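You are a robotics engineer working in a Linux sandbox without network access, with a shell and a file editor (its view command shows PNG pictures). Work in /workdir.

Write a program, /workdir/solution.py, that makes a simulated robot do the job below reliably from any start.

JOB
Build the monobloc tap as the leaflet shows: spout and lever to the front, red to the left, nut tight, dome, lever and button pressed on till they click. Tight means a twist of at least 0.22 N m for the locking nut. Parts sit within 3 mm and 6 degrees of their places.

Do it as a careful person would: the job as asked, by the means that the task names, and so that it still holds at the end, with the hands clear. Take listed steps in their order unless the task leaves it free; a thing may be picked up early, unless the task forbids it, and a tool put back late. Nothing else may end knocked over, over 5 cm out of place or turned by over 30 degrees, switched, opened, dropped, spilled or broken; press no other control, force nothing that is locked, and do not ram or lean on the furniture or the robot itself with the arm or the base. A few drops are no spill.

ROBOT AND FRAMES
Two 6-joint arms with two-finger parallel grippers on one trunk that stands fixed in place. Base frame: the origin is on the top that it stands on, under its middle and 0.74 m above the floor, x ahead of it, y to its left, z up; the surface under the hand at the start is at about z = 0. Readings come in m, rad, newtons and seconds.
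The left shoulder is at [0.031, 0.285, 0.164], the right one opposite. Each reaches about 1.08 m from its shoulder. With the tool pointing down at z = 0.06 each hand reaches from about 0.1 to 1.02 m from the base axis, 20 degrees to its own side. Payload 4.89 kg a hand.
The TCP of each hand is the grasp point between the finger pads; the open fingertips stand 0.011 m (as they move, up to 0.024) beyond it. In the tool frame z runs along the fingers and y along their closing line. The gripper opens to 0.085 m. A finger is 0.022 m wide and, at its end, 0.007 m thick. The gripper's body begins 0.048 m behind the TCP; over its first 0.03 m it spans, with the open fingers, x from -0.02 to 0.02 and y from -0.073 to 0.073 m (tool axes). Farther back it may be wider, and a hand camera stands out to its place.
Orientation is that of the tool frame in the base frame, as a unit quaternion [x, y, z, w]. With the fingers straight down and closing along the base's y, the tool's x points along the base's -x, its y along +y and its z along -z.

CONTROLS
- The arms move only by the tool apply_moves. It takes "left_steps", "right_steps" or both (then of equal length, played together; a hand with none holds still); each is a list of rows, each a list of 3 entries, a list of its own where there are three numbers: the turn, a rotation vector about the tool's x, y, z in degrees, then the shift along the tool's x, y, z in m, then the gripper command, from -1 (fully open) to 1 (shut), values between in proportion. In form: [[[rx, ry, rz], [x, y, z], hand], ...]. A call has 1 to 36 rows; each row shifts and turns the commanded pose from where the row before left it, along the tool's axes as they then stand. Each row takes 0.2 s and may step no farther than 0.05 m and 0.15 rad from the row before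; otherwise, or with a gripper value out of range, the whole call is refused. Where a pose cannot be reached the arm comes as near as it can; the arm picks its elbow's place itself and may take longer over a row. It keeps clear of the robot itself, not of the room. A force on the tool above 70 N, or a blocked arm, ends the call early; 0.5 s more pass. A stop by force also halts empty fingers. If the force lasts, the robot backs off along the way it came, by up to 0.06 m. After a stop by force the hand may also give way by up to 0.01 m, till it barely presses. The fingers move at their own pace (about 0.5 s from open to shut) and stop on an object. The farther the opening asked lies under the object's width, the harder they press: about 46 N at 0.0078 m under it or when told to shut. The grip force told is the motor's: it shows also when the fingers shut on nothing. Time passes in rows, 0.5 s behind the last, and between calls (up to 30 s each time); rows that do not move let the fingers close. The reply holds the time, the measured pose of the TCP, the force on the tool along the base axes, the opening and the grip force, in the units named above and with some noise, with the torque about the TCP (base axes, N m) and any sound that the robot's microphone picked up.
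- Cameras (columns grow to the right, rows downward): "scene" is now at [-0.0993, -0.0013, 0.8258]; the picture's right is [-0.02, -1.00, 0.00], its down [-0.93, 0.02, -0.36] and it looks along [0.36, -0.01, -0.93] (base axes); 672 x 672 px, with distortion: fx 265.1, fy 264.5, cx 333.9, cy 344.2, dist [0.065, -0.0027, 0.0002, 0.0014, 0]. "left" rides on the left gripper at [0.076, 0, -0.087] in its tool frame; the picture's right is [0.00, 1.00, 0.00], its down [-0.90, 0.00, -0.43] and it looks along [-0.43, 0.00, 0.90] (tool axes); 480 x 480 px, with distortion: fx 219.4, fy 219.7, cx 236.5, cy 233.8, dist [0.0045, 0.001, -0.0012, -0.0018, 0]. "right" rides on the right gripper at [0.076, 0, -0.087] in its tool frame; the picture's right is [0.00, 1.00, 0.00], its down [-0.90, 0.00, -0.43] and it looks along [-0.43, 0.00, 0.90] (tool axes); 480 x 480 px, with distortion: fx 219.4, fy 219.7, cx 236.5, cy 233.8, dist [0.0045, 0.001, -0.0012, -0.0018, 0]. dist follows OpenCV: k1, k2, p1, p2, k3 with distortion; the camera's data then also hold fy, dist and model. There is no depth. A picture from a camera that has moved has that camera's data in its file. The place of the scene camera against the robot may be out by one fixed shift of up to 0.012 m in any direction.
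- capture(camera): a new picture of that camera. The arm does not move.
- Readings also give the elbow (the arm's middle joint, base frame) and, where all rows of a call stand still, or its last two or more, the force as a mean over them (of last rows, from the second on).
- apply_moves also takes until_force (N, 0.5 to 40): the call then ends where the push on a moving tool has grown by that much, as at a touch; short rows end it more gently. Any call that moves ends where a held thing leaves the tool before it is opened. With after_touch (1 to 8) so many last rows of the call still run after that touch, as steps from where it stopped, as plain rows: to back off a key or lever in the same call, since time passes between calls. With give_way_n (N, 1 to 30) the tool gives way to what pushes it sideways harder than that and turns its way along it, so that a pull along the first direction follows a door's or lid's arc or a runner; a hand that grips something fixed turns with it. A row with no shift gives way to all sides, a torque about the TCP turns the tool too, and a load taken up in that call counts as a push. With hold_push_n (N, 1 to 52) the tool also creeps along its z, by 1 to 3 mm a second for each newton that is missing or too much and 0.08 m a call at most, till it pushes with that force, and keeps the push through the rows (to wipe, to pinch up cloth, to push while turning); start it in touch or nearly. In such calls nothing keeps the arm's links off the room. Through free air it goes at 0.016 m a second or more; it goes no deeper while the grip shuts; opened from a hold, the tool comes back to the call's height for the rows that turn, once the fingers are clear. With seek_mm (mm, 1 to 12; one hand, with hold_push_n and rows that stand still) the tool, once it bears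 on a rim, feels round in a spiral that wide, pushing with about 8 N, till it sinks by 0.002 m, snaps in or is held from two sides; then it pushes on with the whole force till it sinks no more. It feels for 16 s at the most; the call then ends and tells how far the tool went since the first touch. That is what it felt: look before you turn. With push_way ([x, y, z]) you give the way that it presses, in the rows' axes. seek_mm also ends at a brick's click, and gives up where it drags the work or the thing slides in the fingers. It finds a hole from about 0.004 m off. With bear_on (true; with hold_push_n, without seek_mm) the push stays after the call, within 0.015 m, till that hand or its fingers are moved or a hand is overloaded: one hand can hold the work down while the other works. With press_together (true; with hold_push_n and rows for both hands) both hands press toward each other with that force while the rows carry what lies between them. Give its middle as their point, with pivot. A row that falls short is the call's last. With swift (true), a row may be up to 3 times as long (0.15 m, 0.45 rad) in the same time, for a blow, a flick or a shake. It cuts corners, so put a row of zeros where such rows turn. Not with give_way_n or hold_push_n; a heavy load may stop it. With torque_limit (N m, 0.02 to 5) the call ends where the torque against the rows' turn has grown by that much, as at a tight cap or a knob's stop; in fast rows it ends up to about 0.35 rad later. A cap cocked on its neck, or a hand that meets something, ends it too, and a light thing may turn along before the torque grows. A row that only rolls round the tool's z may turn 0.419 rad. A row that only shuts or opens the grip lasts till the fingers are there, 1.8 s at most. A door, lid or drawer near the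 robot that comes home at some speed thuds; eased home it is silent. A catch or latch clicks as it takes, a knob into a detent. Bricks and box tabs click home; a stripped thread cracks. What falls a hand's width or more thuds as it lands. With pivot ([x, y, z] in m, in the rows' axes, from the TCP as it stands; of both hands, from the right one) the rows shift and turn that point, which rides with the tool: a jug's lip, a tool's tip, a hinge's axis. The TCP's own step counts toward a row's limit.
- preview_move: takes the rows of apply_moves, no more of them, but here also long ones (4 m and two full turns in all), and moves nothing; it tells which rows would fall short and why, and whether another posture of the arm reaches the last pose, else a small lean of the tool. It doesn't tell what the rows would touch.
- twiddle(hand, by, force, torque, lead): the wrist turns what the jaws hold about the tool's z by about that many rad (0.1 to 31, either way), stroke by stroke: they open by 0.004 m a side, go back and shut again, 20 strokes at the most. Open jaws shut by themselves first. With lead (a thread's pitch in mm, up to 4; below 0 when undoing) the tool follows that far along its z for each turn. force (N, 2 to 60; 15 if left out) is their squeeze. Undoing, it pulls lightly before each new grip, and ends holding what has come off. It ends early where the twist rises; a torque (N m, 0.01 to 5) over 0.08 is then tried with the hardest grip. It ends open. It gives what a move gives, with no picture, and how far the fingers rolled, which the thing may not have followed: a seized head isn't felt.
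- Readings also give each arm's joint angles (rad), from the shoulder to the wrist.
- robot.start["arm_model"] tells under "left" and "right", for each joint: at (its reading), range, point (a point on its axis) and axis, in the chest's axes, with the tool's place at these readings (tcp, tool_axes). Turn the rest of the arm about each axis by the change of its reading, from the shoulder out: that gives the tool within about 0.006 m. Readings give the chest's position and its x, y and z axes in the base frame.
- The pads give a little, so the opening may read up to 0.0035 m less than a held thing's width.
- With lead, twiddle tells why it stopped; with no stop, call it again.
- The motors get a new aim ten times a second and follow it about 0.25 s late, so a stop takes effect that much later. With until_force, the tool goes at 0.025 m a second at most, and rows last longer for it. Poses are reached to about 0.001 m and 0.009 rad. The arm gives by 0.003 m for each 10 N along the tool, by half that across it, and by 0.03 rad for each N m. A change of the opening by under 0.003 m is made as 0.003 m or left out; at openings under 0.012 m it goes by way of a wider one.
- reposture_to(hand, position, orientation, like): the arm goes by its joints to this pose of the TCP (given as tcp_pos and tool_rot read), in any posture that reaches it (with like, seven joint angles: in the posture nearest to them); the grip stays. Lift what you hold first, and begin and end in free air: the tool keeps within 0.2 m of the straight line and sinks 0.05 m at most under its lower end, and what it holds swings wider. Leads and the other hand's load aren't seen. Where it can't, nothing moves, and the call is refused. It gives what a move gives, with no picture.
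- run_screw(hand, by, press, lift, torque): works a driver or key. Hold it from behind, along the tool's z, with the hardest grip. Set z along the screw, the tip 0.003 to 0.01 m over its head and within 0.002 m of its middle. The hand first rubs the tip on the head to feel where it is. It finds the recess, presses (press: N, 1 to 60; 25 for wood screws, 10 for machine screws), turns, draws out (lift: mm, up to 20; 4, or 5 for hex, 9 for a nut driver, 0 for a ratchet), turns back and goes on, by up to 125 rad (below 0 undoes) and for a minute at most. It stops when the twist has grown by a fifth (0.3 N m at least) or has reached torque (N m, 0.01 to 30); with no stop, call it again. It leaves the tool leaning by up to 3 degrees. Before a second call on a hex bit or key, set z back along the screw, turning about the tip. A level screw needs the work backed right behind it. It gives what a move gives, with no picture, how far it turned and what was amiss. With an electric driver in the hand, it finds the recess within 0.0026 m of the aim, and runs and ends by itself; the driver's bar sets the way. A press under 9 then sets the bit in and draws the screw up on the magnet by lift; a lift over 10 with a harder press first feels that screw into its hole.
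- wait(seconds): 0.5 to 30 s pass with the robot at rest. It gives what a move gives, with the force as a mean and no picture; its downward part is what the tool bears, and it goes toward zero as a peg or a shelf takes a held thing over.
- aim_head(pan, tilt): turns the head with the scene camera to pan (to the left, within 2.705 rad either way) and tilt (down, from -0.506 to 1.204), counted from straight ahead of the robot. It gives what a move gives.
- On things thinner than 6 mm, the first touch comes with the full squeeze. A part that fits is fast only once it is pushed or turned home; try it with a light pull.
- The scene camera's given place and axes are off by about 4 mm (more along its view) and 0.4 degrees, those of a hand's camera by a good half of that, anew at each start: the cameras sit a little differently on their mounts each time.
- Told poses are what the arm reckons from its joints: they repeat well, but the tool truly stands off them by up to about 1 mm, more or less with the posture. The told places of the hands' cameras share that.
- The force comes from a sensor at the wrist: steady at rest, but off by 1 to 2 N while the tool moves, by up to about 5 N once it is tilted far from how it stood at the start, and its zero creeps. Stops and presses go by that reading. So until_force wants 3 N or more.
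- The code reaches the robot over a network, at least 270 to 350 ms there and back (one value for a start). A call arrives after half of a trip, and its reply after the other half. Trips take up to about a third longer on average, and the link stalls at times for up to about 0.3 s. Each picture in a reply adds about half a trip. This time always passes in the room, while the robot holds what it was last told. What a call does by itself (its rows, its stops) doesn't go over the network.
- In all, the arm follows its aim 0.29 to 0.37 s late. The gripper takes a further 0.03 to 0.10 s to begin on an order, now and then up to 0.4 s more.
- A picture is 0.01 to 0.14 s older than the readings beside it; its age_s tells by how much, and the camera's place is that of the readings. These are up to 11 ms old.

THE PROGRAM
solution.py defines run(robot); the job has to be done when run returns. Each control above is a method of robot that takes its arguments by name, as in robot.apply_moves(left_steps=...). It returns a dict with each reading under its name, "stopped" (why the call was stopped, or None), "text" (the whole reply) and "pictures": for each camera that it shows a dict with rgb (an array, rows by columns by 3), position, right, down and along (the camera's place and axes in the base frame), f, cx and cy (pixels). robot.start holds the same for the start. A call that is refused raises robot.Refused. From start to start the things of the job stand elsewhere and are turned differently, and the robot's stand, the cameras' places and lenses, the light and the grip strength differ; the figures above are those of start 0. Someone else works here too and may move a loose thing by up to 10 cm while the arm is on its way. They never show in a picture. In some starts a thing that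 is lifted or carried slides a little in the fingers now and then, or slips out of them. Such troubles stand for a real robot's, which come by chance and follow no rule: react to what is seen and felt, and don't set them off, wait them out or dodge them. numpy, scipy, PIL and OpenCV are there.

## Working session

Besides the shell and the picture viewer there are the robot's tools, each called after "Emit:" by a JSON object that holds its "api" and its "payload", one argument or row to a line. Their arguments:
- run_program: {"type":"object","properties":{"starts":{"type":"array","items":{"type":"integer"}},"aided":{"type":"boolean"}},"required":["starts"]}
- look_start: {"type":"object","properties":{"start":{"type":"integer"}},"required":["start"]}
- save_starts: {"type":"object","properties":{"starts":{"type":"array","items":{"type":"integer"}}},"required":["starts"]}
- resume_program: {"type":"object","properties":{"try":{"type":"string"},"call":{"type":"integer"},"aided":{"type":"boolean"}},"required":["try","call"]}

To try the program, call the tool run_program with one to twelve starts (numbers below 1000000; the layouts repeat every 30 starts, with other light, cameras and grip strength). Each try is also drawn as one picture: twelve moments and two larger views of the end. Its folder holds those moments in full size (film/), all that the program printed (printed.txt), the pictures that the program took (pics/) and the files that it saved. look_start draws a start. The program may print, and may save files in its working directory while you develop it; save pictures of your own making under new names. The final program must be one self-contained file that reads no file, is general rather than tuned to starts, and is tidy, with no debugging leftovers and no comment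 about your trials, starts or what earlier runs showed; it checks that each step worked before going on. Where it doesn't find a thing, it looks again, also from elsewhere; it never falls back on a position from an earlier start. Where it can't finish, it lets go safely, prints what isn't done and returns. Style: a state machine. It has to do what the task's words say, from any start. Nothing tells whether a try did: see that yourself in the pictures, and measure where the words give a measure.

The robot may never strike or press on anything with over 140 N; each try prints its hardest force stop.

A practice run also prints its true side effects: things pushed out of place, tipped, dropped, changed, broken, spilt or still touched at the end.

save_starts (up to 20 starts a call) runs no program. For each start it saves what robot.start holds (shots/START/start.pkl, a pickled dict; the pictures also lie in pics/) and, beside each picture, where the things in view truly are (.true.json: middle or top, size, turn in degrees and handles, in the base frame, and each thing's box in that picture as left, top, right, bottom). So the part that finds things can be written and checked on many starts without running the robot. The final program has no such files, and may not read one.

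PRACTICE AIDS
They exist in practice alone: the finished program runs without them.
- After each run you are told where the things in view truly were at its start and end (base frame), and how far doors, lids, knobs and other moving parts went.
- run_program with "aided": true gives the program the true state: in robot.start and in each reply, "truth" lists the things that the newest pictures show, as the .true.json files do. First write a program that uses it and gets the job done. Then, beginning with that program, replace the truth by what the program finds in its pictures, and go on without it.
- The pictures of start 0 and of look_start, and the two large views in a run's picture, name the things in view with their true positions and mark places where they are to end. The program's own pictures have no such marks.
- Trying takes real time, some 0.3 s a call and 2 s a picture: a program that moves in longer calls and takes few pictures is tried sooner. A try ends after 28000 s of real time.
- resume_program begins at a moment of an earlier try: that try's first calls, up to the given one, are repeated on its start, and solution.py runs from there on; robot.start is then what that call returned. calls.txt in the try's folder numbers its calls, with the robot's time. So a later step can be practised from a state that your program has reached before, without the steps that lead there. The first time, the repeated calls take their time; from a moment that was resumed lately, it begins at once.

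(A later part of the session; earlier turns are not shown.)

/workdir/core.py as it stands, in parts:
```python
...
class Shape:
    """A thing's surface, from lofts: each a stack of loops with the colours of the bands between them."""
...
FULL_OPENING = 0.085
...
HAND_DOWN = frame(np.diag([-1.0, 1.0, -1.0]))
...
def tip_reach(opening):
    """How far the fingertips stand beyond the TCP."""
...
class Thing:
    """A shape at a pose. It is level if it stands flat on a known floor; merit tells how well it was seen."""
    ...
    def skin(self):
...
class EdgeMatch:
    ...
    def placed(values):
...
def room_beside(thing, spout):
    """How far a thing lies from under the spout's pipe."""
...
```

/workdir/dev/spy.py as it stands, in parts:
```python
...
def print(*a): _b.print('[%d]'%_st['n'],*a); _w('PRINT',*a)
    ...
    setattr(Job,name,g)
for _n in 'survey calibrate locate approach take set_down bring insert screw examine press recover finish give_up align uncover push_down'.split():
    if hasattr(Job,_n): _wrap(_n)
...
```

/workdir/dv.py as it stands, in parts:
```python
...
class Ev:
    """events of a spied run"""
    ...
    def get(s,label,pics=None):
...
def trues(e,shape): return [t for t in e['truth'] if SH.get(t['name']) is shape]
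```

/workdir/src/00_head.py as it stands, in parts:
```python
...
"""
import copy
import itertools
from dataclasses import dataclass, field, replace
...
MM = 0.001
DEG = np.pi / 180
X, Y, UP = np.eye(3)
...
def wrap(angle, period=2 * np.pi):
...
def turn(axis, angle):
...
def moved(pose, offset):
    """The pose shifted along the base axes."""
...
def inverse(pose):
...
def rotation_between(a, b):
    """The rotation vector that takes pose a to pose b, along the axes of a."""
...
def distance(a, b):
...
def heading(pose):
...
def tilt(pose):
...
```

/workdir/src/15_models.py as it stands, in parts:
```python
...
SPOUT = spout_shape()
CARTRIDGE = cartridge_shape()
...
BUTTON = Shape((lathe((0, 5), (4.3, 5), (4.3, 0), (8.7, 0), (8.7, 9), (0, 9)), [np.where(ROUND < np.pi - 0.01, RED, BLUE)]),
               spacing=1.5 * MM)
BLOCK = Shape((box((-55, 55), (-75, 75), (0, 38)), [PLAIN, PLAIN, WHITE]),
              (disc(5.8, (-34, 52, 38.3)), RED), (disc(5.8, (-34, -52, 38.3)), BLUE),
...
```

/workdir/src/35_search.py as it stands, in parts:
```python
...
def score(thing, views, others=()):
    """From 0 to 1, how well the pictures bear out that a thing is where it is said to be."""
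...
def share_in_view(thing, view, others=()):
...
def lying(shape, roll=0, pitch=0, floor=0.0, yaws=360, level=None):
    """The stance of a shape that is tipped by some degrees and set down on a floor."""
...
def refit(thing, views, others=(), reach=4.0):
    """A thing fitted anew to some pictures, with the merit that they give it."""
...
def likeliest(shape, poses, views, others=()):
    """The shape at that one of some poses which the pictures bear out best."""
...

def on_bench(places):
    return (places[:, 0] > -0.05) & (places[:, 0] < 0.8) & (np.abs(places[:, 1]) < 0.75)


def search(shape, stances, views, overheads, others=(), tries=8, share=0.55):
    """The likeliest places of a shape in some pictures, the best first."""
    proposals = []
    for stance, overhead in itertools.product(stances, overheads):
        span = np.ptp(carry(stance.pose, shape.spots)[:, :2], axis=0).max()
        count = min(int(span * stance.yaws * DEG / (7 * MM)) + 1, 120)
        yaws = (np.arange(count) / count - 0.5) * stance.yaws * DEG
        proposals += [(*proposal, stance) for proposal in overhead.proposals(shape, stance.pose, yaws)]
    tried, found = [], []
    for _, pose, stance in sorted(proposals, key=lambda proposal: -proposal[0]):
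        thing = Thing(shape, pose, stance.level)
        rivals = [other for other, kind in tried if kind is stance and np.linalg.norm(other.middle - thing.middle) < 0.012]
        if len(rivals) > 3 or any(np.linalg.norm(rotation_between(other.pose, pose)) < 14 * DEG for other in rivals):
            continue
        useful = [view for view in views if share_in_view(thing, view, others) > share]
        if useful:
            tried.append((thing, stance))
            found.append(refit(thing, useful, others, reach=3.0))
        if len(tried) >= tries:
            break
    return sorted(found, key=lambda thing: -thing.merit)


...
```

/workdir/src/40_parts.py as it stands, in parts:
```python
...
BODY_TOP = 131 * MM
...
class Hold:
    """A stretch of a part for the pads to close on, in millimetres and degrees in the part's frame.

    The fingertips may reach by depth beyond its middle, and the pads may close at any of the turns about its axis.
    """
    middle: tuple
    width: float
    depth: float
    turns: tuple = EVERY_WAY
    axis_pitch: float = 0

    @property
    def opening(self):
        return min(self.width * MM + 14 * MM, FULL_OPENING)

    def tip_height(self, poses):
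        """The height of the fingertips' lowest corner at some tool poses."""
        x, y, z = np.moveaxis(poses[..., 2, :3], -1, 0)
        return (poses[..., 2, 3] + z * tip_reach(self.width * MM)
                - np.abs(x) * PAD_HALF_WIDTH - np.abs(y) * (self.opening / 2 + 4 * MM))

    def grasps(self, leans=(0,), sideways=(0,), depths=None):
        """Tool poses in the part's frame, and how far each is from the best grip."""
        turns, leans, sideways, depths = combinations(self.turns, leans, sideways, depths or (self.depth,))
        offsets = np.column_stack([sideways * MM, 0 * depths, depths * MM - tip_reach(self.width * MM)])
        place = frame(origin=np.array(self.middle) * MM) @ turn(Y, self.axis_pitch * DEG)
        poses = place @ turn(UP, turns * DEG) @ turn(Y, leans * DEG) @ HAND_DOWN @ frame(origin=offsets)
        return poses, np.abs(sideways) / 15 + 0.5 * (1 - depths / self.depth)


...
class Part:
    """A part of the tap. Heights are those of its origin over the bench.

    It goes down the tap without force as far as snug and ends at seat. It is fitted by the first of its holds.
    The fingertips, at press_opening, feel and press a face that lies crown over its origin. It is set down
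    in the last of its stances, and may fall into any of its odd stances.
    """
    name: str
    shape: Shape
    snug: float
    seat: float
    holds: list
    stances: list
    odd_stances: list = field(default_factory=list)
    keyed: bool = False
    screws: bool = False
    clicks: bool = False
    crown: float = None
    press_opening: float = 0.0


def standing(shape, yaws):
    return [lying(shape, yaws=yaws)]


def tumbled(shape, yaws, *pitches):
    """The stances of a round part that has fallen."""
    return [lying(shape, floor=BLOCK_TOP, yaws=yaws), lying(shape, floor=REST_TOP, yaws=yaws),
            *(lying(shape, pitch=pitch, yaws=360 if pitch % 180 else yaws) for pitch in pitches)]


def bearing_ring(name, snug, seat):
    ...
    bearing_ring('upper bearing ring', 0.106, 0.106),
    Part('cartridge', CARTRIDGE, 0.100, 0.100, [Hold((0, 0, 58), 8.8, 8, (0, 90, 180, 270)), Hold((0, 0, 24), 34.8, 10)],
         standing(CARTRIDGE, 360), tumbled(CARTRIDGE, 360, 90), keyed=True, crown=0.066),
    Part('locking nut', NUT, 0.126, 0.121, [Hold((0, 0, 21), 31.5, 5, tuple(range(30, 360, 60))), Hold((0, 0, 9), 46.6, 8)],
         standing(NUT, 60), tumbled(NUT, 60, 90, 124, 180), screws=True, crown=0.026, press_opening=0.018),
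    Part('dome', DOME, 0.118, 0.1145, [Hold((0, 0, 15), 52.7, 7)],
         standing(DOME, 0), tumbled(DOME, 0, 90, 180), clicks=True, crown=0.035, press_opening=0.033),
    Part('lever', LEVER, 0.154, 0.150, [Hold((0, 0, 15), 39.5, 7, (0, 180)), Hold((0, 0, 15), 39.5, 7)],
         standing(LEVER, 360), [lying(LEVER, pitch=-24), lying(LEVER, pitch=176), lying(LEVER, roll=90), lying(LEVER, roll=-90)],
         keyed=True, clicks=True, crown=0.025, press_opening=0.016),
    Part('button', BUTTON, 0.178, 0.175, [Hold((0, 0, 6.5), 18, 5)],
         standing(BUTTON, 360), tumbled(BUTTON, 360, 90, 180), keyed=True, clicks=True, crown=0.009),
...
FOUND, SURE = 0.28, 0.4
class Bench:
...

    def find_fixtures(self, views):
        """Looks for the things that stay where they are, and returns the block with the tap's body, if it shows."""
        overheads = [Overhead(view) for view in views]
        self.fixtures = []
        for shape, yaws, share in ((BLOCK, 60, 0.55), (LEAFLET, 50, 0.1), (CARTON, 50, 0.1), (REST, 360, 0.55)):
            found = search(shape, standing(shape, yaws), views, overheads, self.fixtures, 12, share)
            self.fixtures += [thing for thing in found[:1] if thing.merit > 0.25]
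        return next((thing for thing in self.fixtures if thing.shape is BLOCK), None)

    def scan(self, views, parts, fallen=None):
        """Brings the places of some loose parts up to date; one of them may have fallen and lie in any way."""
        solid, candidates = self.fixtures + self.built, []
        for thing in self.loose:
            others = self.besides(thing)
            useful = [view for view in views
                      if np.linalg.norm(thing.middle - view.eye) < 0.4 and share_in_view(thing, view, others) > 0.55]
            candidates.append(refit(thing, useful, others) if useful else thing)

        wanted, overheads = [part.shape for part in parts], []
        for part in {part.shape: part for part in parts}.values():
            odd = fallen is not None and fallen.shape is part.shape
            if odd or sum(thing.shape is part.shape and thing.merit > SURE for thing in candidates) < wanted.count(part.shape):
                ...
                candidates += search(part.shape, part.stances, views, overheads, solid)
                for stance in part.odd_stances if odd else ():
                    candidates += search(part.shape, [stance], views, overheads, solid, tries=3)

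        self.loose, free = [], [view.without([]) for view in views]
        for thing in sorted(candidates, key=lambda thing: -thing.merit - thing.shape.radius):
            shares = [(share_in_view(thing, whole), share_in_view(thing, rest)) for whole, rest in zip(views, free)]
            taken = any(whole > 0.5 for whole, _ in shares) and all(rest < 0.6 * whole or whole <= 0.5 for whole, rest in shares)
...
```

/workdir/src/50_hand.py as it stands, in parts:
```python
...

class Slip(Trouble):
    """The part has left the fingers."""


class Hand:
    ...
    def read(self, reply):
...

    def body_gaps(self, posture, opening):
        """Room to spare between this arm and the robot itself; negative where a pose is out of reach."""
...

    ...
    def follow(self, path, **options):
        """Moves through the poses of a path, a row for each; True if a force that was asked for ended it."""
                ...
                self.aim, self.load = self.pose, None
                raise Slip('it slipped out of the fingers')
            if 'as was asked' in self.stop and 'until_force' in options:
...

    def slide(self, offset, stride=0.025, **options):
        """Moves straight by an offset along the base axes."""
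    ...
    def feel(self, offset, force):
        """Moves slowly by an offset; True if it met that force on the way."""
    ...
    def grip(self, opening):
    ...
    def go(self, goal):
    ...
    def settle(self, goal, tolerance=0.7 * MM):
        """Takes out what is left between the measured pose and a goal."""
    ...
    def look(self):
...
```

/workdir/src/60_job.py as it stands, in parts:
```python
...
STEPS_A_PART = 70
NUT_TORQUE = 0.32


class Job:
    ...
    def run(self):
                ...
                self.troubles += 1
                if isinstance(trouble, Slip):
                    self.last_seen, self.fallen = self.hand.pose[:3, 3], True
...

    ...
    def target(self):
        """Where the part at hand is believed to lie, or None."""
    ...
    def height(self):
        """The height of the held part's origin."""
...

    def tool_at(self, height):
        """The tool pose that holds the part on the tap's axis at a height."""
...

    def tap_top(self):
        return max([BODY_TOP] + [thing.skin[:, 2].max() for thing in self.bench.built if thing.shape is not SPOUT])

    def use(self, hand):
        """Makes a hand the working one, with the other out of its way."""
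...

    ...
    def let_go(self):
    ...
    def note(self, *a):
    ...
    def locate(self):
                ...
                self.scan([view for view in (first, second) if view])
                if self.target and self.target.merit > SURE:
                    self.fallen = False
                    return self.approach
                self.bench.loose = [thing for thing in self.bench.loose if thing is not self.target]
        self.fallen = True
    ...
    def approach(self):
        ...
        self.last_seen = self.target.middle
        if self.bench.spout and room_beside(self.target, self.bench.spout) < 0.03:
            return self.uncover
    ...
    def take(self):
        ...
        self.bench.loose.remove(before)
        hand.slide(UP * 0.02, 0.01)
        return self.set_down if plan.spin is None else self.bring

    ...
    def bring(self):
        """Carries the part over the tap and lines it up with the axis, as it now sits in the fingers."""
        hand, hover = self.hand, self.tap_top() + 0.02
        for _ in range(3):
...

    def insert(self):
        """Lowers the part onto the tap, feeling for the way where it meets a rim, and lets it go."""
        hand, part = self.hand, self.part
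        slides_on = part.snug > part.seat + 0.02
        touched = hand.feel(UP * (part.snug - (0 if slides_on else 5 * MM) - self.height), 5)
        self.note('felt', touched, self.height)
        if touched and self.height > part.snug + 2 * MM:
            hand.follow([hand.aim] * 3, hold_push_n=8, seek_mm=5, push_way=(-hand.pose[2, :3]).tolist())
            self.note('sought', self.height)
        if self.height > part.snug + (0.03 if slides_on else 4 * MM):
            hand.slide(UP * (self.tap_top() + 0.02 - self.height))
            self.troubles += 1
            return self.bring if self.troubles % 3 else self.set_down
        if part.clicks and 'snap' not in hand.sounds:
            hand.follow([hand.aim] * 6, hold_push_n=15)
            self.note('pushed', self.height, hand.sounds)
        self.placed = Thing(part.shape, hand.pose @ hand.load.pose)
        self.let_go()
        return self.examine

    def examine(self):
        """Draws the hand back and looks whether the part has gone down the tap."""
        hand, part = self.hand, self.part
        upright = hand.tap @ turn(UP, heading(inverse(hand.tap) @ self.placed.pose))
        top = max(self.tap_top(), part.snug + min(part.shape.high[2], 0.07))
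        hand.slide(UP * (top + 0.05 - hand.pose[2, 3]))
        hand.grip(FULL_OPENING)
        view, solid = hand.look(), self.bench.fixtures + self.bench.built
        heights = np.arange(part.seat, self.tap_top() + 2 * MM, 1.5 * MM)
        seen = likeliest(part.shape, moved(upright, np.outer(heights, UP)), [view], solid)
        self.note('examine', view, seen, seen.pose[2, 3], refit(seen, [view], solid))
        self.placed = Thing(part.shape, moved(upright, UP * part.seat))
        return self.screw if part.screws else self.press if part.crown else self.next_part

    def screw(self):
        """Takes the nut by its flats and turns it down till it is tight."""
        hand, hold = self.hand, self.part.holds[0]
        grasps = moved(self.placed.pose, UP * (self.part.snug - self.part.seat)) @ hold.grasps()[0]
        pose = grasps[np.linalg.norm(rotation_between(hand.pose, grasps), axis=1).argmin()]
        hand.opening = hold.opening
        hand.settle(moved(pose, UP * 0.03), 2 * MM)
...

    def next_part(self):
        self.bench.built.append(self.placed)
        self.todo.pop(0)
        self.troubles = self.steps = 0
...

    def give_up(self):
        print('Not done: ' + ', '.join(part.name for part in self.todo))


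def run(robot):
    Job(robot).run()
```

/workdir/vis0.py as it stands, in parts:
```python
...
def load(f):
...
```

View /workdir/runs/019_start4/film.png

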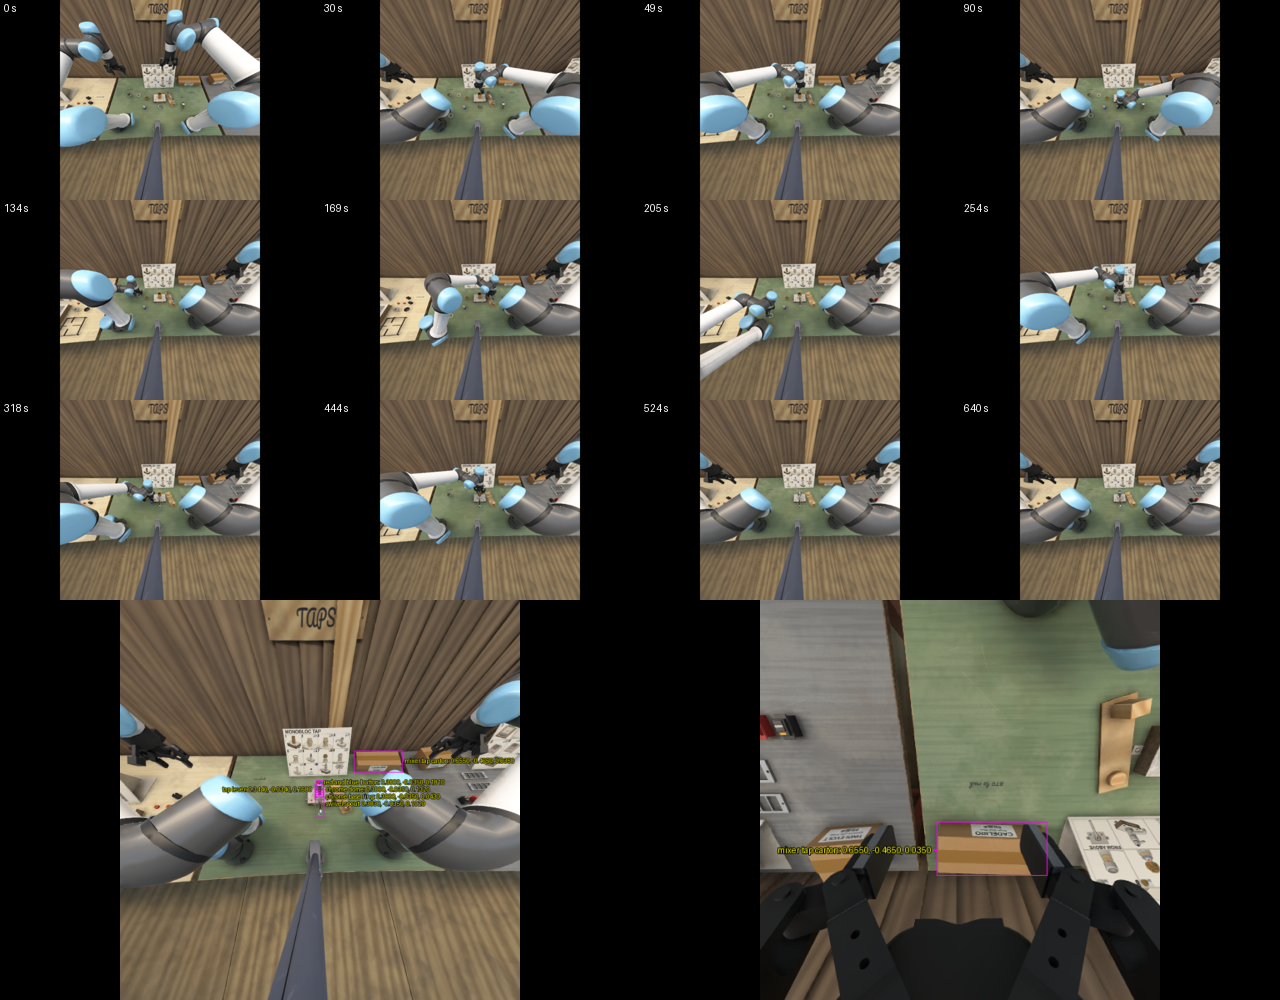

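```bash
cd /workdir && cp -r src /tmp/src_019 && python3 - <<'E'
import re
def sub(f,a,b,n=1):
    s=open(f).read(); assert s.count(a)>=1,(f,a); open(f,'w').write(s.replace(a,b) if n==0 else s.replace(a,b,n))
f='src/35_search.py'
sub(f,'''def on_bench(places):''','''def turned_best(thing, views, others=()):
    """A thing as it is, or turned about its axis if its coloured marks speak for that."""
    yaws = np.array(LOOK_ALIKES.get(thing.shape, ())) * DEG
    rival = likeliest(thing.shape, thing.pose @ turn(UP, yaws), views, others) if len(yaws) else thing
    return refit(replace(thing, pose=rival.pose), views, others) if rival.merit > thing.merit + 0.02 else thing


def on_bench(places):''')
sub(f,"found.append(refit(thing, useful, others, reach=3.0))","found.append(turned_best(refit(thing, useful, others, reach=3.0), useful, others))")
sub('src/15_models.py','''BLOCK = Shape(''','''LOOK_ALIKES = {CARTRIDGE: (90, 180, 270), BUTTON: range(20, 360, 20)}
BLOCK = Shape(''')
f='src/40_parts.py'
sub(f,"candidates.append(refit(thing, useful, others) if useful else thing)","candidates.append(turned_best(refit(thing, useful, others), useful, others) if useful else thing)")
sub(f,"Part('cartridge', CARTRIDGE, 0.100, 0.100,","Part('cartridge', CARTRIDGE, 0.0998, 0.0998,")
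sub(f,"NUT, 0.126, 0.121,","NUT, 0.1255, 0.121,")
sub(f,"DOME, 0.118, 0.1145,","DOME, 0.116, 0.1145,")
sub(f,"LEVER, 0.154, 0.150,","LEVER, 0.1515, 0.150,")
sub(f,"BUTTON, 0.178, 0.175,","BUTTON, 0.177, 0.1755,")
sub(f,'''    def find_fixtures(self''','''    @property
    def tap_top(self):
        return max([BODY_TOP] + [thing.skin[:, 2].max() for thing in self.built if thing.shape is not SPOUT])

    def on_axis(self, thing, within):
        """Whether a thing's origin lies within some distance of the tap's axis."""
        return np.linalg.norm((thing.pose - self.fixtures[0].pose)[:2, 3]) < within

    def find_fixtures(self''')
sub(f,'''                for stance in part.odd_stances if odd else ():
                    candidates += search(part.shape, [stance], views, overheads, solid, tries=3)
''','''                for stance in part.odd_stances if odd else ():
                    candidates += search(part.shape, [stance], views, overheads, solid, tries=3)
                for stance in part.tap_stances(self.tap_top) if odd else ():
                    found = search(part.shape, [stance], views, overheads, solid, tries=3, share=0.3)
                    candidates += [thing for thing in found if self.on_axis(thing, 0.02)]
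''')
sub(f,'''    press_opening: float = 0.0
''','''    press_opening: float = 0.0

    @property
    def slides_on(self):
        """Whether it is let go at snug to drop the rest of the way."""
        return self.snug > self.seat + 0.02

    def tap_stances(self, top):
        """How it may come to lie on the tap, which is built up to a height."""
        yaws = self.stances[0].yaws
        return [lying(self.shape, floor=self.seat if self.slides_on else self.snug, yaws=yaws, level=False),
                lying(self.shape, floor=top, yaws=yaws, level=False), lying(self.shape, pitch=20, floor=top - 0.012)]
''')
f='src/50_hand.py'
sub(f,'''class Slip(Trouble):
    """The part has left the fingers."""''','''class Lost(Trouble):
    """The part has gone astray, and may have fallen."""''')
sub(f,"raise Slip('it slipped out of the fingers')","""raise Lost('it slipped out of the fingers')
            if 'left the tool' in self.stop:
                self.aim = self.pose
                return self.follow(path[first + distance(piece, self.pose).argmin():], **options)""")
f='src/60_job.py'
s=open(f).read()
s=s.replace('isinstance(trouble, Slip)','isinstance(trouble, Lost)').replace('self.tap_top()','self.bench.tap_top')
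s=s.replace('''    def tap_top(self):
        return max([BODY_TOP] + [thing.skin[:, 2].max() for thing in self.bench.built if thing.shape is not SPOUT])

''','')
s=s.replace('''                if self.target and self.target.merit > SURE:
                    self.fallen = False
                    return self.approach
''','''                if self.target and self.target.merit > SURE:
                    self.fallen = False
                    return self.adopt if self.sits_on_tap(self.target) else self.approach
''')
s=s.replace('''    def use(self, hand):''','''    def sits_on_tap(self, thing):
        """Whether the part at hand has gone down the tap as far as it does by itself."""
        return self.bench.on_axis(thing, 5 * MM) and tilt(thing.pose) < 8 * DEG and thing.pose[2, 3] < self.part.snug + 8 * MM

    def use(self, hand):''')
s=s.replace('''        if self.bench.spout and room_beside(self.target, self.bench.spout) < 0.03:''','''        if self.bench.spout and self.last_seen[2] < 0.1 and room_beside(self.target, self.bench.spout) < 0.03:''')
s=s.replace('''        hand.slide(UP * 0.02, 0.01)
''','''        hand.slide(UP * (0.02 + self.bench.on_axis(thing, 0.02) * max(self.bench.tap_top - self.height, 0)), 0.01)
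''')
a=s.index('    def insert(self):'); b=s.index('    def next_part(self):')
s=s[:a]+'''    def insert(self):
        """Lowers the part onto the tap, feeling for the way where it meets a rim, and lets it go."""
        hand, part = self.hand, self.part
        touched = hand.feel(UP * (part.snug - (0 if part.slides_on else 5 * MM) - self.height), 5)
        self.note('felt', touched, self.height)
        if touched and self.height > part.snug + 2 * MM:
            hand.follow([hand.aim] * 3, hold_push_n=8, seek_mm=5, push_way=(-hand.pose[2, :3]).tolist())
            self.note('sought', self.height)
        if self.height > part.snug + (0.03 if part.slides_on else 7 * MM):
            hand.slide(UP * (self.bench.tap_top + 0.02 - self.height))
            self.troubles += 1
            return self.bring if self.troubles % 3 else self.set_down
        self.placed = Thing(part.shape, hand.pose @ hand.load.pose)
        self.let_go()
        hand.slide(UP * (self.viewing_height - hand.pose[2, 3]))
        return self.examine

    def adopt(self):
        """Brings a hand over a part that has dropped onto the tap by itself."""
        self.placed = self.target
        self.bench.loose.remove(self.placed)
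        self.hand.go(moved(self.hand.tap, UP * self.viewing_height) @ turn(UP, self.hand.easy_yaw) @ HAND_DOWN)
        self.hand.sounds = ''
        return self.examine

    def examine(self):
        """Looks whether the part has gone down the tap and faces the right way."""
        hand, part = self.hand, self.part
        hand.grip(FULL_OPENING)
        views, solid = [hand.look()], self.bench.fixtures + self.bench.built
        upright = hand.tap @ turn(UP, heading(inverse(hand.tap) @ self.placed.pose))
        heights = np.arange(part.seat, self.bench.tap_top + 2 * MM, 1.5 * MM)
        seen = likeliest(part.shape, moved(upright, np.outer(heights, UP)), views, solid)
        seen = self.placed = turned_best(refit(seen, views, solid), views, solid)
        self.note('examine', views[0], seen, seen.pose[2, 3])
        if seen.merit < FOUND:
            raise Lost("it doesn't show on the tap")
        askew = part.keyed and part.shape is not SPOUT and abs(heading(inverse(hand.tap) @ seen.pose)) > 3.5 * DEG
        if askew or not self.sits_on_tap(seen):
            return self.take_off
        return self.screw if part.screws else self.press if part.crown else self.next_part

    def take_off(self):
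        """Counts a part that sits wrongly on the tap as loose again."""
        print(f'{self.part.name}: it sits wrongly and is taken off again')
        self.troubles += 1
        self.bench.loose.append(self.placed)
        self.last_seen = self.placed.middle
        return self.approach

    def twiddle(self, by, **options):
        """Turns the nut between the fingers; True if it came tight."""
        hand = self.hand
        hand.read(self.robot.twiddle(hand=hand.name, by=by, force=25, lead=np.copysign(1.5, by), **options))
        hand.aim = hand.pose
        self.note('twiddled', hand.stop)
        return 'torque asked' in hand.stop

    def screw(self):
        """Takes the nut by its flats and turns it down till it is tight."""
        hand, part, hold = self.hand, self.part, self.part.holds[0]
        grasps = moved(hand.tap, UP * part.snug) @ turn(UP, heading(inverse(hand.tap) @ self.placed.pose)) @ hold.grasps()[0]
        pose = grasps[np.linalg.norm(rotation_between(hand.pose, grasps), axis=1).argmin()]
        hand.opening = hold.opening
        hand.settle(moved(pose, UP * 0.03), 2 * MM)
        if hand.feel(-UP * 0.03, 7):
            raise Lost('the fingers met something on the way down')
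        hand.settle(pose)
        tight = any(self.twiddle(24, torque=NUT_TORQUE) for _ in range(3))
        hand.grip(hold.opening)
        hand.slide(UP * 0.035)
        return self.press if tight else self.take_off

    def press(self):
        """Feels with the fingertips how deep the part sits, and presses it home if it is one that clicks."""
        hand, part = self.hand, self.part
        upright = hand.tap @ turn(UP, heading(inverse(hand.tap) @ hand.pose @ HAND_DOWN)) @ HAND_DOWN
        reach = part.crown + tip_reach(part.press_opening)
        hand.grip(part.press_opening)
        hand.settle(moved(upright, UP * (part.snug + 0.012 + reach)))
        touched = hand.feel(UP * (part.seat + reach - 5 * MM - hand.pose[2, 3]), 5)
        proud = hand.pose[2, 3] - reach - part.seat
        self.note('touched', touched, proud)
        for push in PUSHES:
            if part.clicks and touched and proud < 5 * MM and not hand.heard_click:
                hand.follow([hand.aim] * 8, hold_push_n=push)
                self.note('pressed', push, hand.pose[2, 3] - reach - part.seat, hand.sounds)
        hand.slide(UP * 0.04)
        if not touched:
            raise Lost("it isn't on the tap")
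        home = hand.heard_click if part.clicks else proud < 2 * MM
        return self.next_part if home else self.take_off

'''+s[b:]
s=s.replace('''        self.bench.built.append(self.placed)
''','''        seat = moved(self.hand.tap, UP * self.part.seat)
        self.bench.built.append(Thing(self.part.shape, seat @ turn(UP, heading(inverse(seat) @ self.placed.pose))))
''')
s=s.replace('''    def tool_at(self, height):''','''    @property
    def viewing_height(self):
        """The height of the tool from which the part is looked at on the tap."""
        return max(self.bench.tap_top, self.part.snug + min(self.part.shape.high[2], 0.07)) + 0.05

    def tool_at(self, height):''')
s=s.replace("NUT_TORQUE = 0.32\n","NUT_TORQUE = 0.32\nPUSHES = (25, 38, 52)\n")
s=s.replace('''    def give_up(self):
        print('Not done: ' + ', '.join(part.name for part in self.todo))
''','''    def give_up(self):
        """Sets down what is held, gets the hand clear and tells what is left."""
        for step in (self.recover, self.set_down, self.hand.park):
            with contextlib.suppress(Trouble, self.robot.Refused):
                if self.hand.load or step != self.set_down:
                    step()
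        print('Not done: ' + (', '.join(part.name for part in self.todo) or 'turning the spout to the front'))
''')
open(f,'w').write(s)
sub('src/00_head.py','import copy\n','import contextlib\nimport copy\n')
sub('src/50_hand.py','''    def body_gaps(self''','''    @property
    def heard_click(self):
        return 'snap' in self.sounds or 'click' in self.sounds

    def body_gaps(self''')
sub('dev/spy.py','uncover push_down','uncover adopt take_off')
E
python3 build.py dev/spy.py && ./py -c "import core" && cat > /tmp/a.py <<'E'
from dv import *
import time
for run in ('019_start1','019_start4','018_start1'):
  E_=Ev(run)
  for e in E_.get('scan'):
    V=e['a'][0]
    for t in e['a'][1]:
        if t.shape in LOOK_ALIKES:
            U=[v for v in V if np.linalg.norm(t.middle-v.eye)<.4 and share_in_view(t,v)>.55]
            if U:
                t0=time.time(); r=turned_best(replace(t,merit=score(t,U)),U); tr=trues(e,t.shape)
                print(run,e['pic'],'cart' if t.shape is CARTRIDGE else 'butt','d%.2f'%min(np.linalg.norm(t.middle-v.eye) for v in U),round(heading(t.pose)/DEG),round(t.merit,2),'->',round(heading(r.pose)/DEG),round(r.merit,2),'true',[wrap(x['yaw']+90,360) for x in tr],'%.1fs'%(time.time()-t0))
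E
./py /tmp/a.py
```

```text
019_start1 10 cart d0.39 -27 0.42 -> -118 0.57 true [-117.0] 0.0s
019_start1 11 cart d0.24 -29 0.43 -> -119 0.49 true [-117.0] 0.0s
019_start1 19 butt d0.35 89 0.53 -> 89 0.53 true [87.0] 0.0s
019_start1 32 cart d0.25 -28 0.45 -> -118 0.6 true [-117.0] 0.0s
019_start1 54 butt d0.30 88 0.58 -> 88 0.58 true [87.0] 0.0s
019_start1 55 butt d0.34 86 0.62 -> 86 0.62 true [87.0] 0.0s
019_start1 55 butt d0.34 86 0.62 -> 86 0.62 true [87.0] 0.0s
019_start1 56 butt d0.34 88 0.6 -> 88 0.6 true [87.0] 0.0s
019_start1 57 butt d0.34 88 0.53 -> 88 0.53 true [87.0] 0.0s
019_start1 58 butt d0.38 87 0.58 -> 87 0.58 true [87.0] 0.0s
019_start1 75 butt d0.32 88 0.56 -> 88 0.56 true [87.0] 0.0s
019_start1 78 butt d0.35 86 0.61 -> 86 0.61 true [87.0] 0.0s
019_start1 79 butt d0.36 87 0.58 -> 87 0.58 true [87.0] 0.0s
019_start1 82 butt d0.37 89 0.53 -> 89 0.53 true [87.0] 0.0s
019_start1 84 butt d0.40 88 0.56 -> 88 0.56 true [87.0] 0.0s
019_start1 97 butt d0.39 89 0.51 -> 89 0.51 true [87.0] 0.0s
019_start1 98 butt d0.37 90 0.6 -> 90 0.6 true [87.0] 0.0s
019_start4 10 cart d0.37 -68 0.32 -> -68 0.2 true [-63.0] 0.0s
019_start4 19 butt d0.32 118 0.61 -> 118 0.61 true [116.0] 0.0s
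019_start4 27 cart d0.22 -64 0.53 -> -64 0.53 true [-63.0] 0.0s
019_start4 31 cart d0.25 -63 0.56 -> -63 0.56 true [-63.0] 0.0s
019_start4 33 cart d0.29 -53 0.53 -> -53 0.53 true [-46.0] 0.0s
019_start4 35 cart d0.25 -46 0.56 -> -46 0.56 true [-46.0] 0.0s
019_start4 36 cart d0.25 -45 0.6 -> -45 0.6 true [-46.0] 0.0s
019_start4 48 butt d0.29 117 0.61 -> 117 0.61 true [116.0] 0.0s
019_start4 52 butt d0.22 117 0.64 -> 117 0.64 true [116.0] 0.0s
018_start1 10 cart d0.39 -116 0.45 -> -116 0.57 true [-117.0] 0.0s
018_start1 11 cart d0.24 -118 0.5 -> -118 0.5 true [-117.0] 0.0s
018_start1 21 butt d0.35 90 0.54 -> 90 0.53 true [87.0] 0.0s
018_start1 35 cart d0.25 -116 0.5 -> -116 0.5 true [-117.0] 0.0s
018_start1 38 cart d0.32 -64 0.63 -> -64 0.62 true [-62.0] 0.0s
018_start1 40 cart d0.25 -62 0.54 -> -62 0.54 true [-62.0] 0.0s
018_start1 41 cart d0.25 -62 0.61 -> -62 0.61 true [-62.0] 0.0s
018_start1 65 butt d0.30 89 0.6 -> 89 0.6 true [87.0] 0.0s
018_start1 67 butt d0.34 86 0.63 -> 86 0.62 true [87.0] 0.0s
018_start1 68 butt d0.34 88 0.6 -> 88 0.6 true [87.0] 0.0s
018_start1 69 butt d0.34 88 0.55 -> 88 0.54 true [87.0] 0.0s
018_start1 70 butt d0.39 89 0.59 -> 89 0.58 true [87.0] 0.0s
018_start1 85 butt d0.31 88 0.56 -> 88 0.55 true [87.0] 0.0s
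018_start1 86 butt d0.34 86 0.62 -> 86 0.61 true [87.0] 0.0s
018_start1 86 butt d0.34 85 0.62 -> 85 0.61 true [87.0] 0.0s
018_start1 88 butt d0.37 86 0.55 -> 86 0.55 true [87.0] 0.0s
018_start1 89 butt d0.36 87 0.55 -> 87 0.55 true [87.0] 0.0s
018_start1 90 butt d0.35 88 0.65 -> 88 0.64 true [87.0] 0.0s
018_start1 105 butt d0.32 87 0.59 -> 87 0.58 true [87.0] 0.0s
018_start1 106 butt d0.35 86 0.61 -> 86 0.61 true [87.0] 0.0s
018_start1 108 butt d0.38 87 0.54 -> 87 0.54 true [87.0] 0.0s
018_start1 109 butt d0.37 88 0.53 -> 88 0.52 true [87.0] 0.0s
018_start1 110 butt d0.36 87 0.64 -> 87 0.63 true [87.0] 0.0s
018_start1 125 butt d0.33 88 0.6 -> 88 0.59 true [87.0] 0.0s
018_start1 126 butt d0.36 87 0.62 -> 87 0.62 true [87.0] 0.0s
018_start1 128 butt d0.39 87 0.54 -> 87 0.54 true [87.0] 0.0s
018_start1 129 butt d0.38 89 0.56 -> 89 0.55 true [87.0] 0.0s
018_start1 130 butt d0.36 88 0.62 -> 88 0.62 true [87.0] 0.0s
018_start1 145 butt d0.34 88 0.56 -> 88 0.56 true [87.0] 0.0s
018_start1 146 butt d0.37 86 0.61 -> 86 0.61 true [87.0] 0.0s
018_start1 146 butt d0.37 85 0.61 -> 85 0.61 true [87.0] 0.0s
018_start1 148 butt d0.40 87 0.53 -> 87 0.53 true [87.0] 0.0s
018_start1 149 butt d0.39 87 0.52 -> 87 0.51 true [87.0] 0.0s
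018_start1 150 butt d0.37 87 0.63 -> 87 0.62 true [87.0] 0.0s
018_start1 165 butt d0.35 87 0.56 -> 87 0.55 true [87.0] 0.0s
018_start1 166 butt d0.37 87 0.6 -> 87 0.6 true [87.0] 0.0s
018_start1 169 butt d0.40 88 0.52 -> 88 0.52 true [87.0] 0.0s
018_start1 170 butt d0.38 89 0.61 -> 89 0.61 true [87.0] 0.0s
018_start1 185 butt d0.36 89 0.52 -> 89 0.52 true [87.0] 0.0s
018_start1 186 butt d0.36 87 0.6 -> 87 0.59 true [87.0] 0.0s
018_start1 190 butt d0.39 88 0.59 -> 88 0.58 true [87.0] 0.0s
```

Emit:
{"api": "run_program", "payload": {
  "starts": [0,1,2,3,5,6],
  "aided": true
}}

```text
start 0: the program ran to its end; ended at 1205 s after 565 calls; force stops 0; side effects: none; picture: runs/020_start0/film.png
truly, at the start (base frame, m): chrome base ring middle [0.322, 0.32, 0.005], turned 58.0 degrees; bearing ring middle [0.137, 0.09, 0.004], turned 45.0 degrees; bearing ring middle [0.165, 0.187, 0.004], turned -154.0 degrees; swivel spout middle [0.33, -0.343, 0.056], turned -90.0 degrees; tap cartridge middle [0.208, -0.151, 0.033], turned 4.0 degrees; locking nut middle [0.338, 0.074, 0.013], turned -61.0 degrees; chrome dome middle [0.494, 0.193, 0.018], turned -175.0 degrees; tap lever middle [0.457, -0.457, 0.018], turned -66.0 degrees; red and blue button middle [0.174, -0.374, 0.005], turned -59.0 degrees; leaflet middle [0.599, -0.102, 0.133], turned -82.0 degrees
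truly, at the end (base frame, m): chrome base ring middle [0.38, -0.135, 0.043], turned 23.0 degrees; bearing ring middle [0.38, -0.135, 0.111], turned 17.0 degrees; bearing ring middle [0.38, -0.135, 0.052], turned -161.0 degrees; swivel spout middle [0.314, -0.096, 0.102], turned -121.0 degrees; tap cartridge middle [0.38, -0.135, 0.133], turned -89.0 degrees; locking nut middle [0.38, -0.135, 0.134], turned -77.0 degrees; chrome dome middle [0.38, -0.135, 0.132], turned -180.0 degrees; tap lever middle [0.344, -0.135, 0.168], turned -90.0 degrees; red and blue button middle [0.174, -0.374, 0.005], turned -59.0 degrees; spout rest middle [0.329, -0.343, 0.031], turned -90.0 degrees; mixer tap carton middle [0.655, -0.565, 0.035], turned -93.0 degrees
[70] spout: it slipped out of the fingers
[108] upper bearing ring: it slipped out of the fingers
[218] dome: the left arm has no free way
[565] Not done: button

start 1: the program ran to its end; ended at 671 s after 275 calls; force stops 0; side effects: none; picture: runs/020_start1/film.png
truly, at the start (base frame, m): chrome base ring middle [0.468, 0.045, 0.005], turned 41.0 degrees; bearing ring middle [0.215, -0.065, 0.004], turned 100.0 degrees; bearing ring middle [0.167, 0.246, 0.004], turned 146.0 degrees; swivel spout middle [0.393, -0.186, 0.056], turned -100.0 degrees; tap cartridge middle [0.492, 0.164, 0.033], turned 153.0 degrees; locking nut middle [0.325, 0.077, 0.013], turned -113.0 degrees; chrome dome middle [0.329, 0.334, 0.018], turned -108.0 degrees; tap lever middle [0.492, -0.375, 0.018], turned 53.0 degrees; red and blue button middle [0.274, -0.327, 0.005], turned -3.0 degrees; leaflet middle [0.642, -0.028, 0.133], turned -94.0 degrees; spout rest middle [0.392, -0.186, 0.031],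 turned -100.0 degrees; mixer tap carton middle [0.655, -0.465, 0.035], turned -93.0 degrees
truly, at the end (base frame, m): chrome base ring middle [0.38, -0.035, 0.043], turned 4.0 degrees; bearing ring middle [0.38, -0.035, 0.052], turned 91.0 degrees; bearing ring middle [0.38, -0.035, 0.11], turned 140.0 degrees; swivel spout middle [0.303, -0.034, 0.102], turned -91.0 degrees; tap cartridge middle [0.38, -0.035, 0.133], turned -90.0 degrees; locking nut middle [0.38, -0.035, 0.134], turned -64.0 degrees; chrome dome middle [0.38, -0.035, 0.132], turned -160.0 degrees; tap lever middle [0.344, -0.035, 0.168], turned -90.0 degrees; red and blue button middle [0.38, -0.035, 0.181], turned -90.0 degrees
[275] The tap is built.

start 2: the program ran to its end; ended at 655 s after 274 calls; force stops 0; side effects: none; picture: runs/020_start2/film.png
truly, at the start (base frame, m): chrome base ring middle [0.282, -0.044, 0.005], turned 94.0 degrees; bearing ring middle [0.1, 0.147, 0.004], turned -34.0 degrees; bearing ring middle [0.247, 0.204, 0.004], turned -96.0 degrees; swivel spout middle [0.363, -0.212, 0.056], turned -66.0 degrees; tap cartridge middle [0.533, 0.249, 0.033], turned -82.0 degrees; locking nut middle [0.332, 0.185, 0.013], turned -21.0 degrees; chrome dome middle [0.489, 0.337, 0.018], turned -46.0 degrees; tap lever middle [0.416, -0.411, 0.018], turned -44.0 degrees; red and blue button middle [0.198, -0.281, 0.005], turned -106.0 degrees; leaflet middle [0.629, -0.053, 0.133], turned -95.0 degrees; spout rest middle [0.363, -0.212, 0.031], turned -66.0 degrees
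truly, at the end (base frame, m): chrome base ring middle [0.38, -0.035, 0.043], turned 143.0 degrees; bearing ring middle [0.38, -0.035, 0.11], turned -9.0 degrees; bearing ring middle [0.38, -0.035, 0.052], turned -114.0 degrees; swivel spout middle [0.303, -0.035, 0.102], turned -90.0 degrees; tap cartridge middle [0.38, -0.035, 0.133], turned -90.0 degrees; locking nut middle [0.38, -0.035, 0.134], turned -63.0 degrees; chrome dome middle [0.38, -0.035, 0.132], turned -81.0 degrees; tap lever middle [0.344, -0.034, 0.168], turned -91.0 degrees; red and blue button middle [0.38, -0.035, 0.181], turned -89.0 degrees
[274] The tap is built.

start 3: the program ran to its end; ended at 1192 s after 469 calls; force stops 0; side effects: none; picture: runs/020_start3/film.png
truly, at the start (base frame, m): chrome base ring middle [0.362, 0.127, 0.005], turned -136.0 degrees; bearing ring middle [0.407, 0.277, 0.004], turned -154.0 degrees; bearing ring middle [0.189, -0.026, 0.004], turned -168.0 degrees; swivel spout middle [0.333, -0.191, 0.028], turned 27.0 degrees; tap cartridge middle [0.37, -0.018, 0.033], turned -164.0 degrees; locking nut middle [0.319, 0.269, 0.013], turned -72.0 degrees; chrome dome middle [0.297, 0.39, 0.018], turned 180.0 degrees; tap lever middle [0.395, -0.344, 0.018], turned -116.0 degrees; red and blue button middle [0.113, -0.168, 0.005], turned 2.0 degrees; leaflet middle [0.564, 0.015, 0.133], turned -90.0 degrees; mixer tap carton middle [0.555, -0.415, 0.035], turned -93.0 degrees; spout rest middle [0.313, -0.185, 0.031], turned -90.0 degrees
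truly, at the end (base frame, m): chrome base ring middle [0.28, 0.015, 0.043], turned -173.0 degrees; bearing ring middle [0.28, 0.015, 0.052], turned -178.0 degrees; bearing ring middle [0.28, 0.015, 0.11], turned -68.0 degrees; swivel spout middle [0.203, 0.015, 0.102], turned -90.0 degrees; chrome dome middle [0.28, 0.015, 0.132], turned -21.0 degrees; tap lever middle [0.243, 0.015, 0.168], turned -90.0 degrees; red and blue button middle [0.28, 0.015, 0.181], turned -90.0 degrees; mixer tap carton middle [0.555, -0.415, 0.035], turned -93.0 degrees; switch grid carton middle [0.555, -0.805, 0.045], turned -85.0 degrees
[196] dome: it slipped out of the fingers
[469] The tap is built.

start 5: the program ran to its end; ended at 734 s after 282 calls; force stops 0; side effects: none; picture: runs/020_start5/film.png
truly, at the start (base frame, m): chrome base ring middle [0.332, 0.186, 0.005], turned -4.0 degrees; bearing ring middle [0.52, 0.217, 0.004], turned -161.0 degrees; bearing ring middle [0.177, 0.057, 0.004], turned 174.0 degrees; swivel spout middle [0.4, -0.241, 0.028], turned -49.0 degrees; tap cartridge middle [0.153, 0.178, 0.033], turned 152.0 degrees; locking nut middle [0.407, 0.246, 0.013], turned -84.0 degrees; chrome dome middle [0.395, 0.349, 0.018], turned 47.0 degrees; tap lever middle [0.446, -0.409, 0.018], turned -64.0 degrees; red and blue button middle [0.512, -0.324, 0.005], turned 72.0 degrees; leaflet middle [0.664, -0.035, 0.133], turned -90.0 degrees; spout rest middle [0.395, -0.249, 0.031], turned -89.0 degrees
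truly, at the end (base frame, m): chrome base ring middle [0.38, -0.035, 0.043], turned -23.0 degrees; bearing ring middle [0.38, -0.035, 0.052], turned 158.0 degrees; bearing ring middle [0.38, -0.035, 0.11], turned -162.0 degrees; swivel spout middle [0.303, -0.036, 0.102], turned -89.0 degrees; tap cartridge middle [0.38, -0.035, 0.133], turned -89.0 degrees; locking nut middle [0.38, -0.035, 0.134], turned 172.0 degrees; chrome dome middle [0.38, -0.035, 0.132], turned 0.0 degrees; tap lever middle [0.344, -0.035, 0.168], turned -89.0 degrees; red and blue button middle [0.38, -0.035, 0.181], turned -90.0 degrees; small burner cap middle [0.265, 0.83, 0.006], turned -90.0 degrees
[250] button: it sits wrongly and is taken off again
[282] The tap is built.

start 6: the program ran to its end; ended at 700 s after 269 calls; force stops 0; side effects: none; picture: runs/020_start6/film.png
truly, at the start (base frame, m): chrome base ring middle [0.487, -0.154, 0.005], turned 52.0 degrees; bearing ring middle [0.215, -0.198, 0.004], turned 57.0 degrees; bearing ring middle [0.307, 0.288, 0.004], turned -32.0 degrees; swivel spout middle [0.419, -0.341, 0.056], turned -88.0 degrees; tap cartridge middle [0.302, -0.179, 0.033], turned 68.0 degrees; locking nut middle [0.375, 0.086, 0.013], turned -124.0 degrees; chrome dome middle [0.57, 0.22, 0.018], turned -43.0 degrees; tap lever middle [0.488, -0.47, 0.018], turned -43.0 degrees; red and blue button middle [0.259, -0.33, 0.005], turned -74.0 degrees; mixer tap carton middle [0.655, -0.565, 0.035], turned -93.0 degrees; leaflet middle [0.664, -0.177, 0.133], turned -90.0 degrees; spout rest middle [0.419, -0.341, 0.031], turned -88.0 degrees
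truly, at the end (base frame, m): chrome base ring middle [0.38, -0.135, 0.043], turned 68.0 degrees; bearing ring middle [0.38, -0.135, 0.052], turned 64.0 degrees; bearing ring middle [0.38, -0.135, 0.11], turned -78.0 degrees; swivel spout middle [0.303, -0.135, 0.102], turned -90.0 degrees; tap cartridge middle [0.38, -0.135, 0.133], turned -90.0 degrees; locking nut middle [0.38, -0.135, 0.134], turned -125.0 degrees; chrome dome middle [0.38, -0.135, 0.132], turned -75.0 degrees; tap lever middle [0.344, -0.136, 0.168], turned -89.0 degrees; red and blue button middle [0.38, -0.135, 0.181], turned -90.0 degrees; spout rest middle [0.419, -0.341, 0.031], turned -87.0 degrees; mixer tap carton middle [0.655, -0.565, 0.035], turned -93.0 degrees
[29] base ring: the fingers met something on the way down
[269] The tap is built.
```

```bash
cd /workdir
python3 lg.py 020_start0 205 330 | cut -c1-190
```

```text
TAKE dome(493.6 193.2 17.5 y-1.7 t0.0 m0.36) dome(490.6 192.7 17.5 y-1.2 t0.0 m0.03) TRUE(573 183 18 y-84 t0)
== approach dome #208 cpu41
== take dome #210 cpu42
TAKE dome(573.0 182.4 17.5 y-2.2 t0.0 m0.38) dome(573.5 181.4 17.7 y-1.9 t0.1 m0.36) TRUE(573 183 18 y-84 t0)
== bring dome #218 cpu42
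PRINT dome: the left arm has no free way
== recover dome #218 cpu42
== set_down dome #219 cpu42
INSPECT pic52 dome(519.5 209.9 36.2 y15.0 t0.2 m0.00) dome(518.7 210.1 36.0 y14.9 t0.5 m0.40) False TRUE(518 211 36 y-67 t0)
  #222 t631  l5 {'until_force': 4} -> 519.6 209.9 28.6 F[-0.5, 0.3, 1.6] w52.5  STOP5 force
== approach dome #225 cpu43
== take dome #227 cpu44
TAKE dome(518.4 210.5 17.5 y-0.1 t0.0 m0.31) dome(518.5 210.0 17.6 y6.1 t0.0 m0.40) TRUE(519 211 18 y-67 t0)
== bring dome #235 cpu44
INSPECT pic56 dome(378.6 -134.3 205.5 y-20.0 t0.5 m0.00) dome(377.7 -134.2 205.0 y-19.9 t1.6 m0.36) False TRUE(379 -134 204 y-90 t0)
== insert dome #239 cpu45
  #240 t666  l16 {'until_force': 5} -> 379.5 -134.9 145.7 F[-0.3, 0.1, 2.9] w52.8  STOP16 force
FELT True 0.1170 TRUE(379 -134 204 y-90 t0)
== examine dome #242 cpu45
EXAMINE pic57 dome(379.5 -135.0 134.8 y-20.6 t0.4 m0.54) 0.1173 TRUE(380 -135 133 y-90 t0)
== press dome #244 cpu45
  #249 t681  l10 {'until_force': 5} -> 379.7 -135.2 173.6 F[-0.4, 0.7, 2.1] w33.3  STOP10 force
TOUCHED True 0.0007 TRUE(380 -135 133 y-90 t0)
  #250 t683  l8 {'hold_push_n': 25} -> 379.8 -135.3 172.6 F[-3.1, 1.3, 25.2] w32.0 snap
PRESSED 25 -0.0003 snap TRUE(380 -135 133 y-90 t0)
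  #251 t685  l2  -> 379.5 -134.4 201.1 F[-0.2, 0.8, 0.6] w33.3  STOP2 the held thing left the tool; the commanded pose is now the
== approach lever #252 cpu45
== take lever #255 cpu45
TAKE lever(458.5 -456.5 17.8 y24.6 t0.0 m0.53) lever(459.1 -456.7 17.7 y24.6 t0.1 m0.60) TRUE(457 -457 18 y24 t0)
== bring lever #261 cpu45
INSPECT pic60 lever(344.5 -136.1 205.3 y0.5 t0.6 m0.00) lever(344.2 -135.6 204.8 y0.1 t3.5 m0.69) False TRUE(342 -135 204 y0 t5)
== insert lever #264 cpu46
  #265 t716  r9 {'until_force': 5} -> 381.3 -134.7 194.6 F[0.4, -0.3, -1.5] w39.7  STOP8 force
FELT True 0.1638 TRUE(342 -135 204 y0 t5)
  #266 t721  r3 {'hold_push_n': 8, 'seek_mm': 5} -> 381.7 -134.7 182.0 F[0.1, -0.4, 1.4] w39.7  STOP3 it sank and bears again, or is held from two sides; the com
SOUGHT 0.1512 TRUE(342 -135 204 y0 t5)
== examine lever #268 cpu46
EXAMINE pic61 lever(345.2 -134.9 170.5 y0.6 t0.3 m0.52) 0.1528 TRUE(344 -135 169 y0 t0)
== press lever #270 cpu46
  #273 t732  r10 {'until_force': 5} -> 380.7 -134.2 201.2 F[0.1, -0.4, 0.3] w15.7  STOP10 force
TOUCHED True 0.0019 TRUE(344 -135 169 y0 t0)
  #274 t735  r8 {'hold_push_n': 25} -> 380.7 -134.1 200.2 F[-5.6, -2.9, 24.7] w16.0 snap
PRESSED 25 0.0009 snap TRUE(344 -135 169 y0 t0)
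== approach button #275 cpu46
== take button #279 cpu48
TAKE button(174.5 -374.7 4.6 y29.8 t0.0 m0.61) button(174.5 -374.7 4.6 y29.8 t0.0 m0.00) TRUE(174 -374 5 y31 t0)
== approach button #284 cpu48
== take button #288 cpu50
TAKE button(174.4 -374.4 4.6 y30.5 t0.0 m0.61) button(174.4 -374.4 4.6 y30.5 t0.0 m0.00) TRUE(174 -374 5 y31 t0)
== approach button #293 cpu50
== take button #297 cpu51
TAKE button(174.5 -374.4 4.6 y30.9 t0.0 m0.60) button(174.5 -374.4 4.6 y30.9 t0.0 m0.00) TRUE(174 -374 5 y31 t0)
== approach button #301 cpu52
== take button #305 cpu53
TAKE button(174.2 -374.4 4.6 y31.2 t0.0 m0.62) button(174.2 -374.4 4.6 y31.2 t0.0 m0.00) TRUE(174 -374 5 y31 t0)
== approach button #309 cpu53
== take button #313 cpu55
TAKE button(174.4 -374.2 4.6 y31.6 t0.0 m0.61) button(174.4 -374.2 4.6 y31.6 t0.0 m0.00) TRUE(174 -374 5 y31 t0)
== approach button #317 cpu55
== take button #321 cpu56
TAKE button(174.3 -374.4 4.6 y30.9 t0.0 m0.61) button(174.3 -374.4 4.6 y30.9 t0.0 m0.00) TRUE(174 -374 5 y31 t0)
== approach button #325 cpu56
== take button #329 cpu58
```

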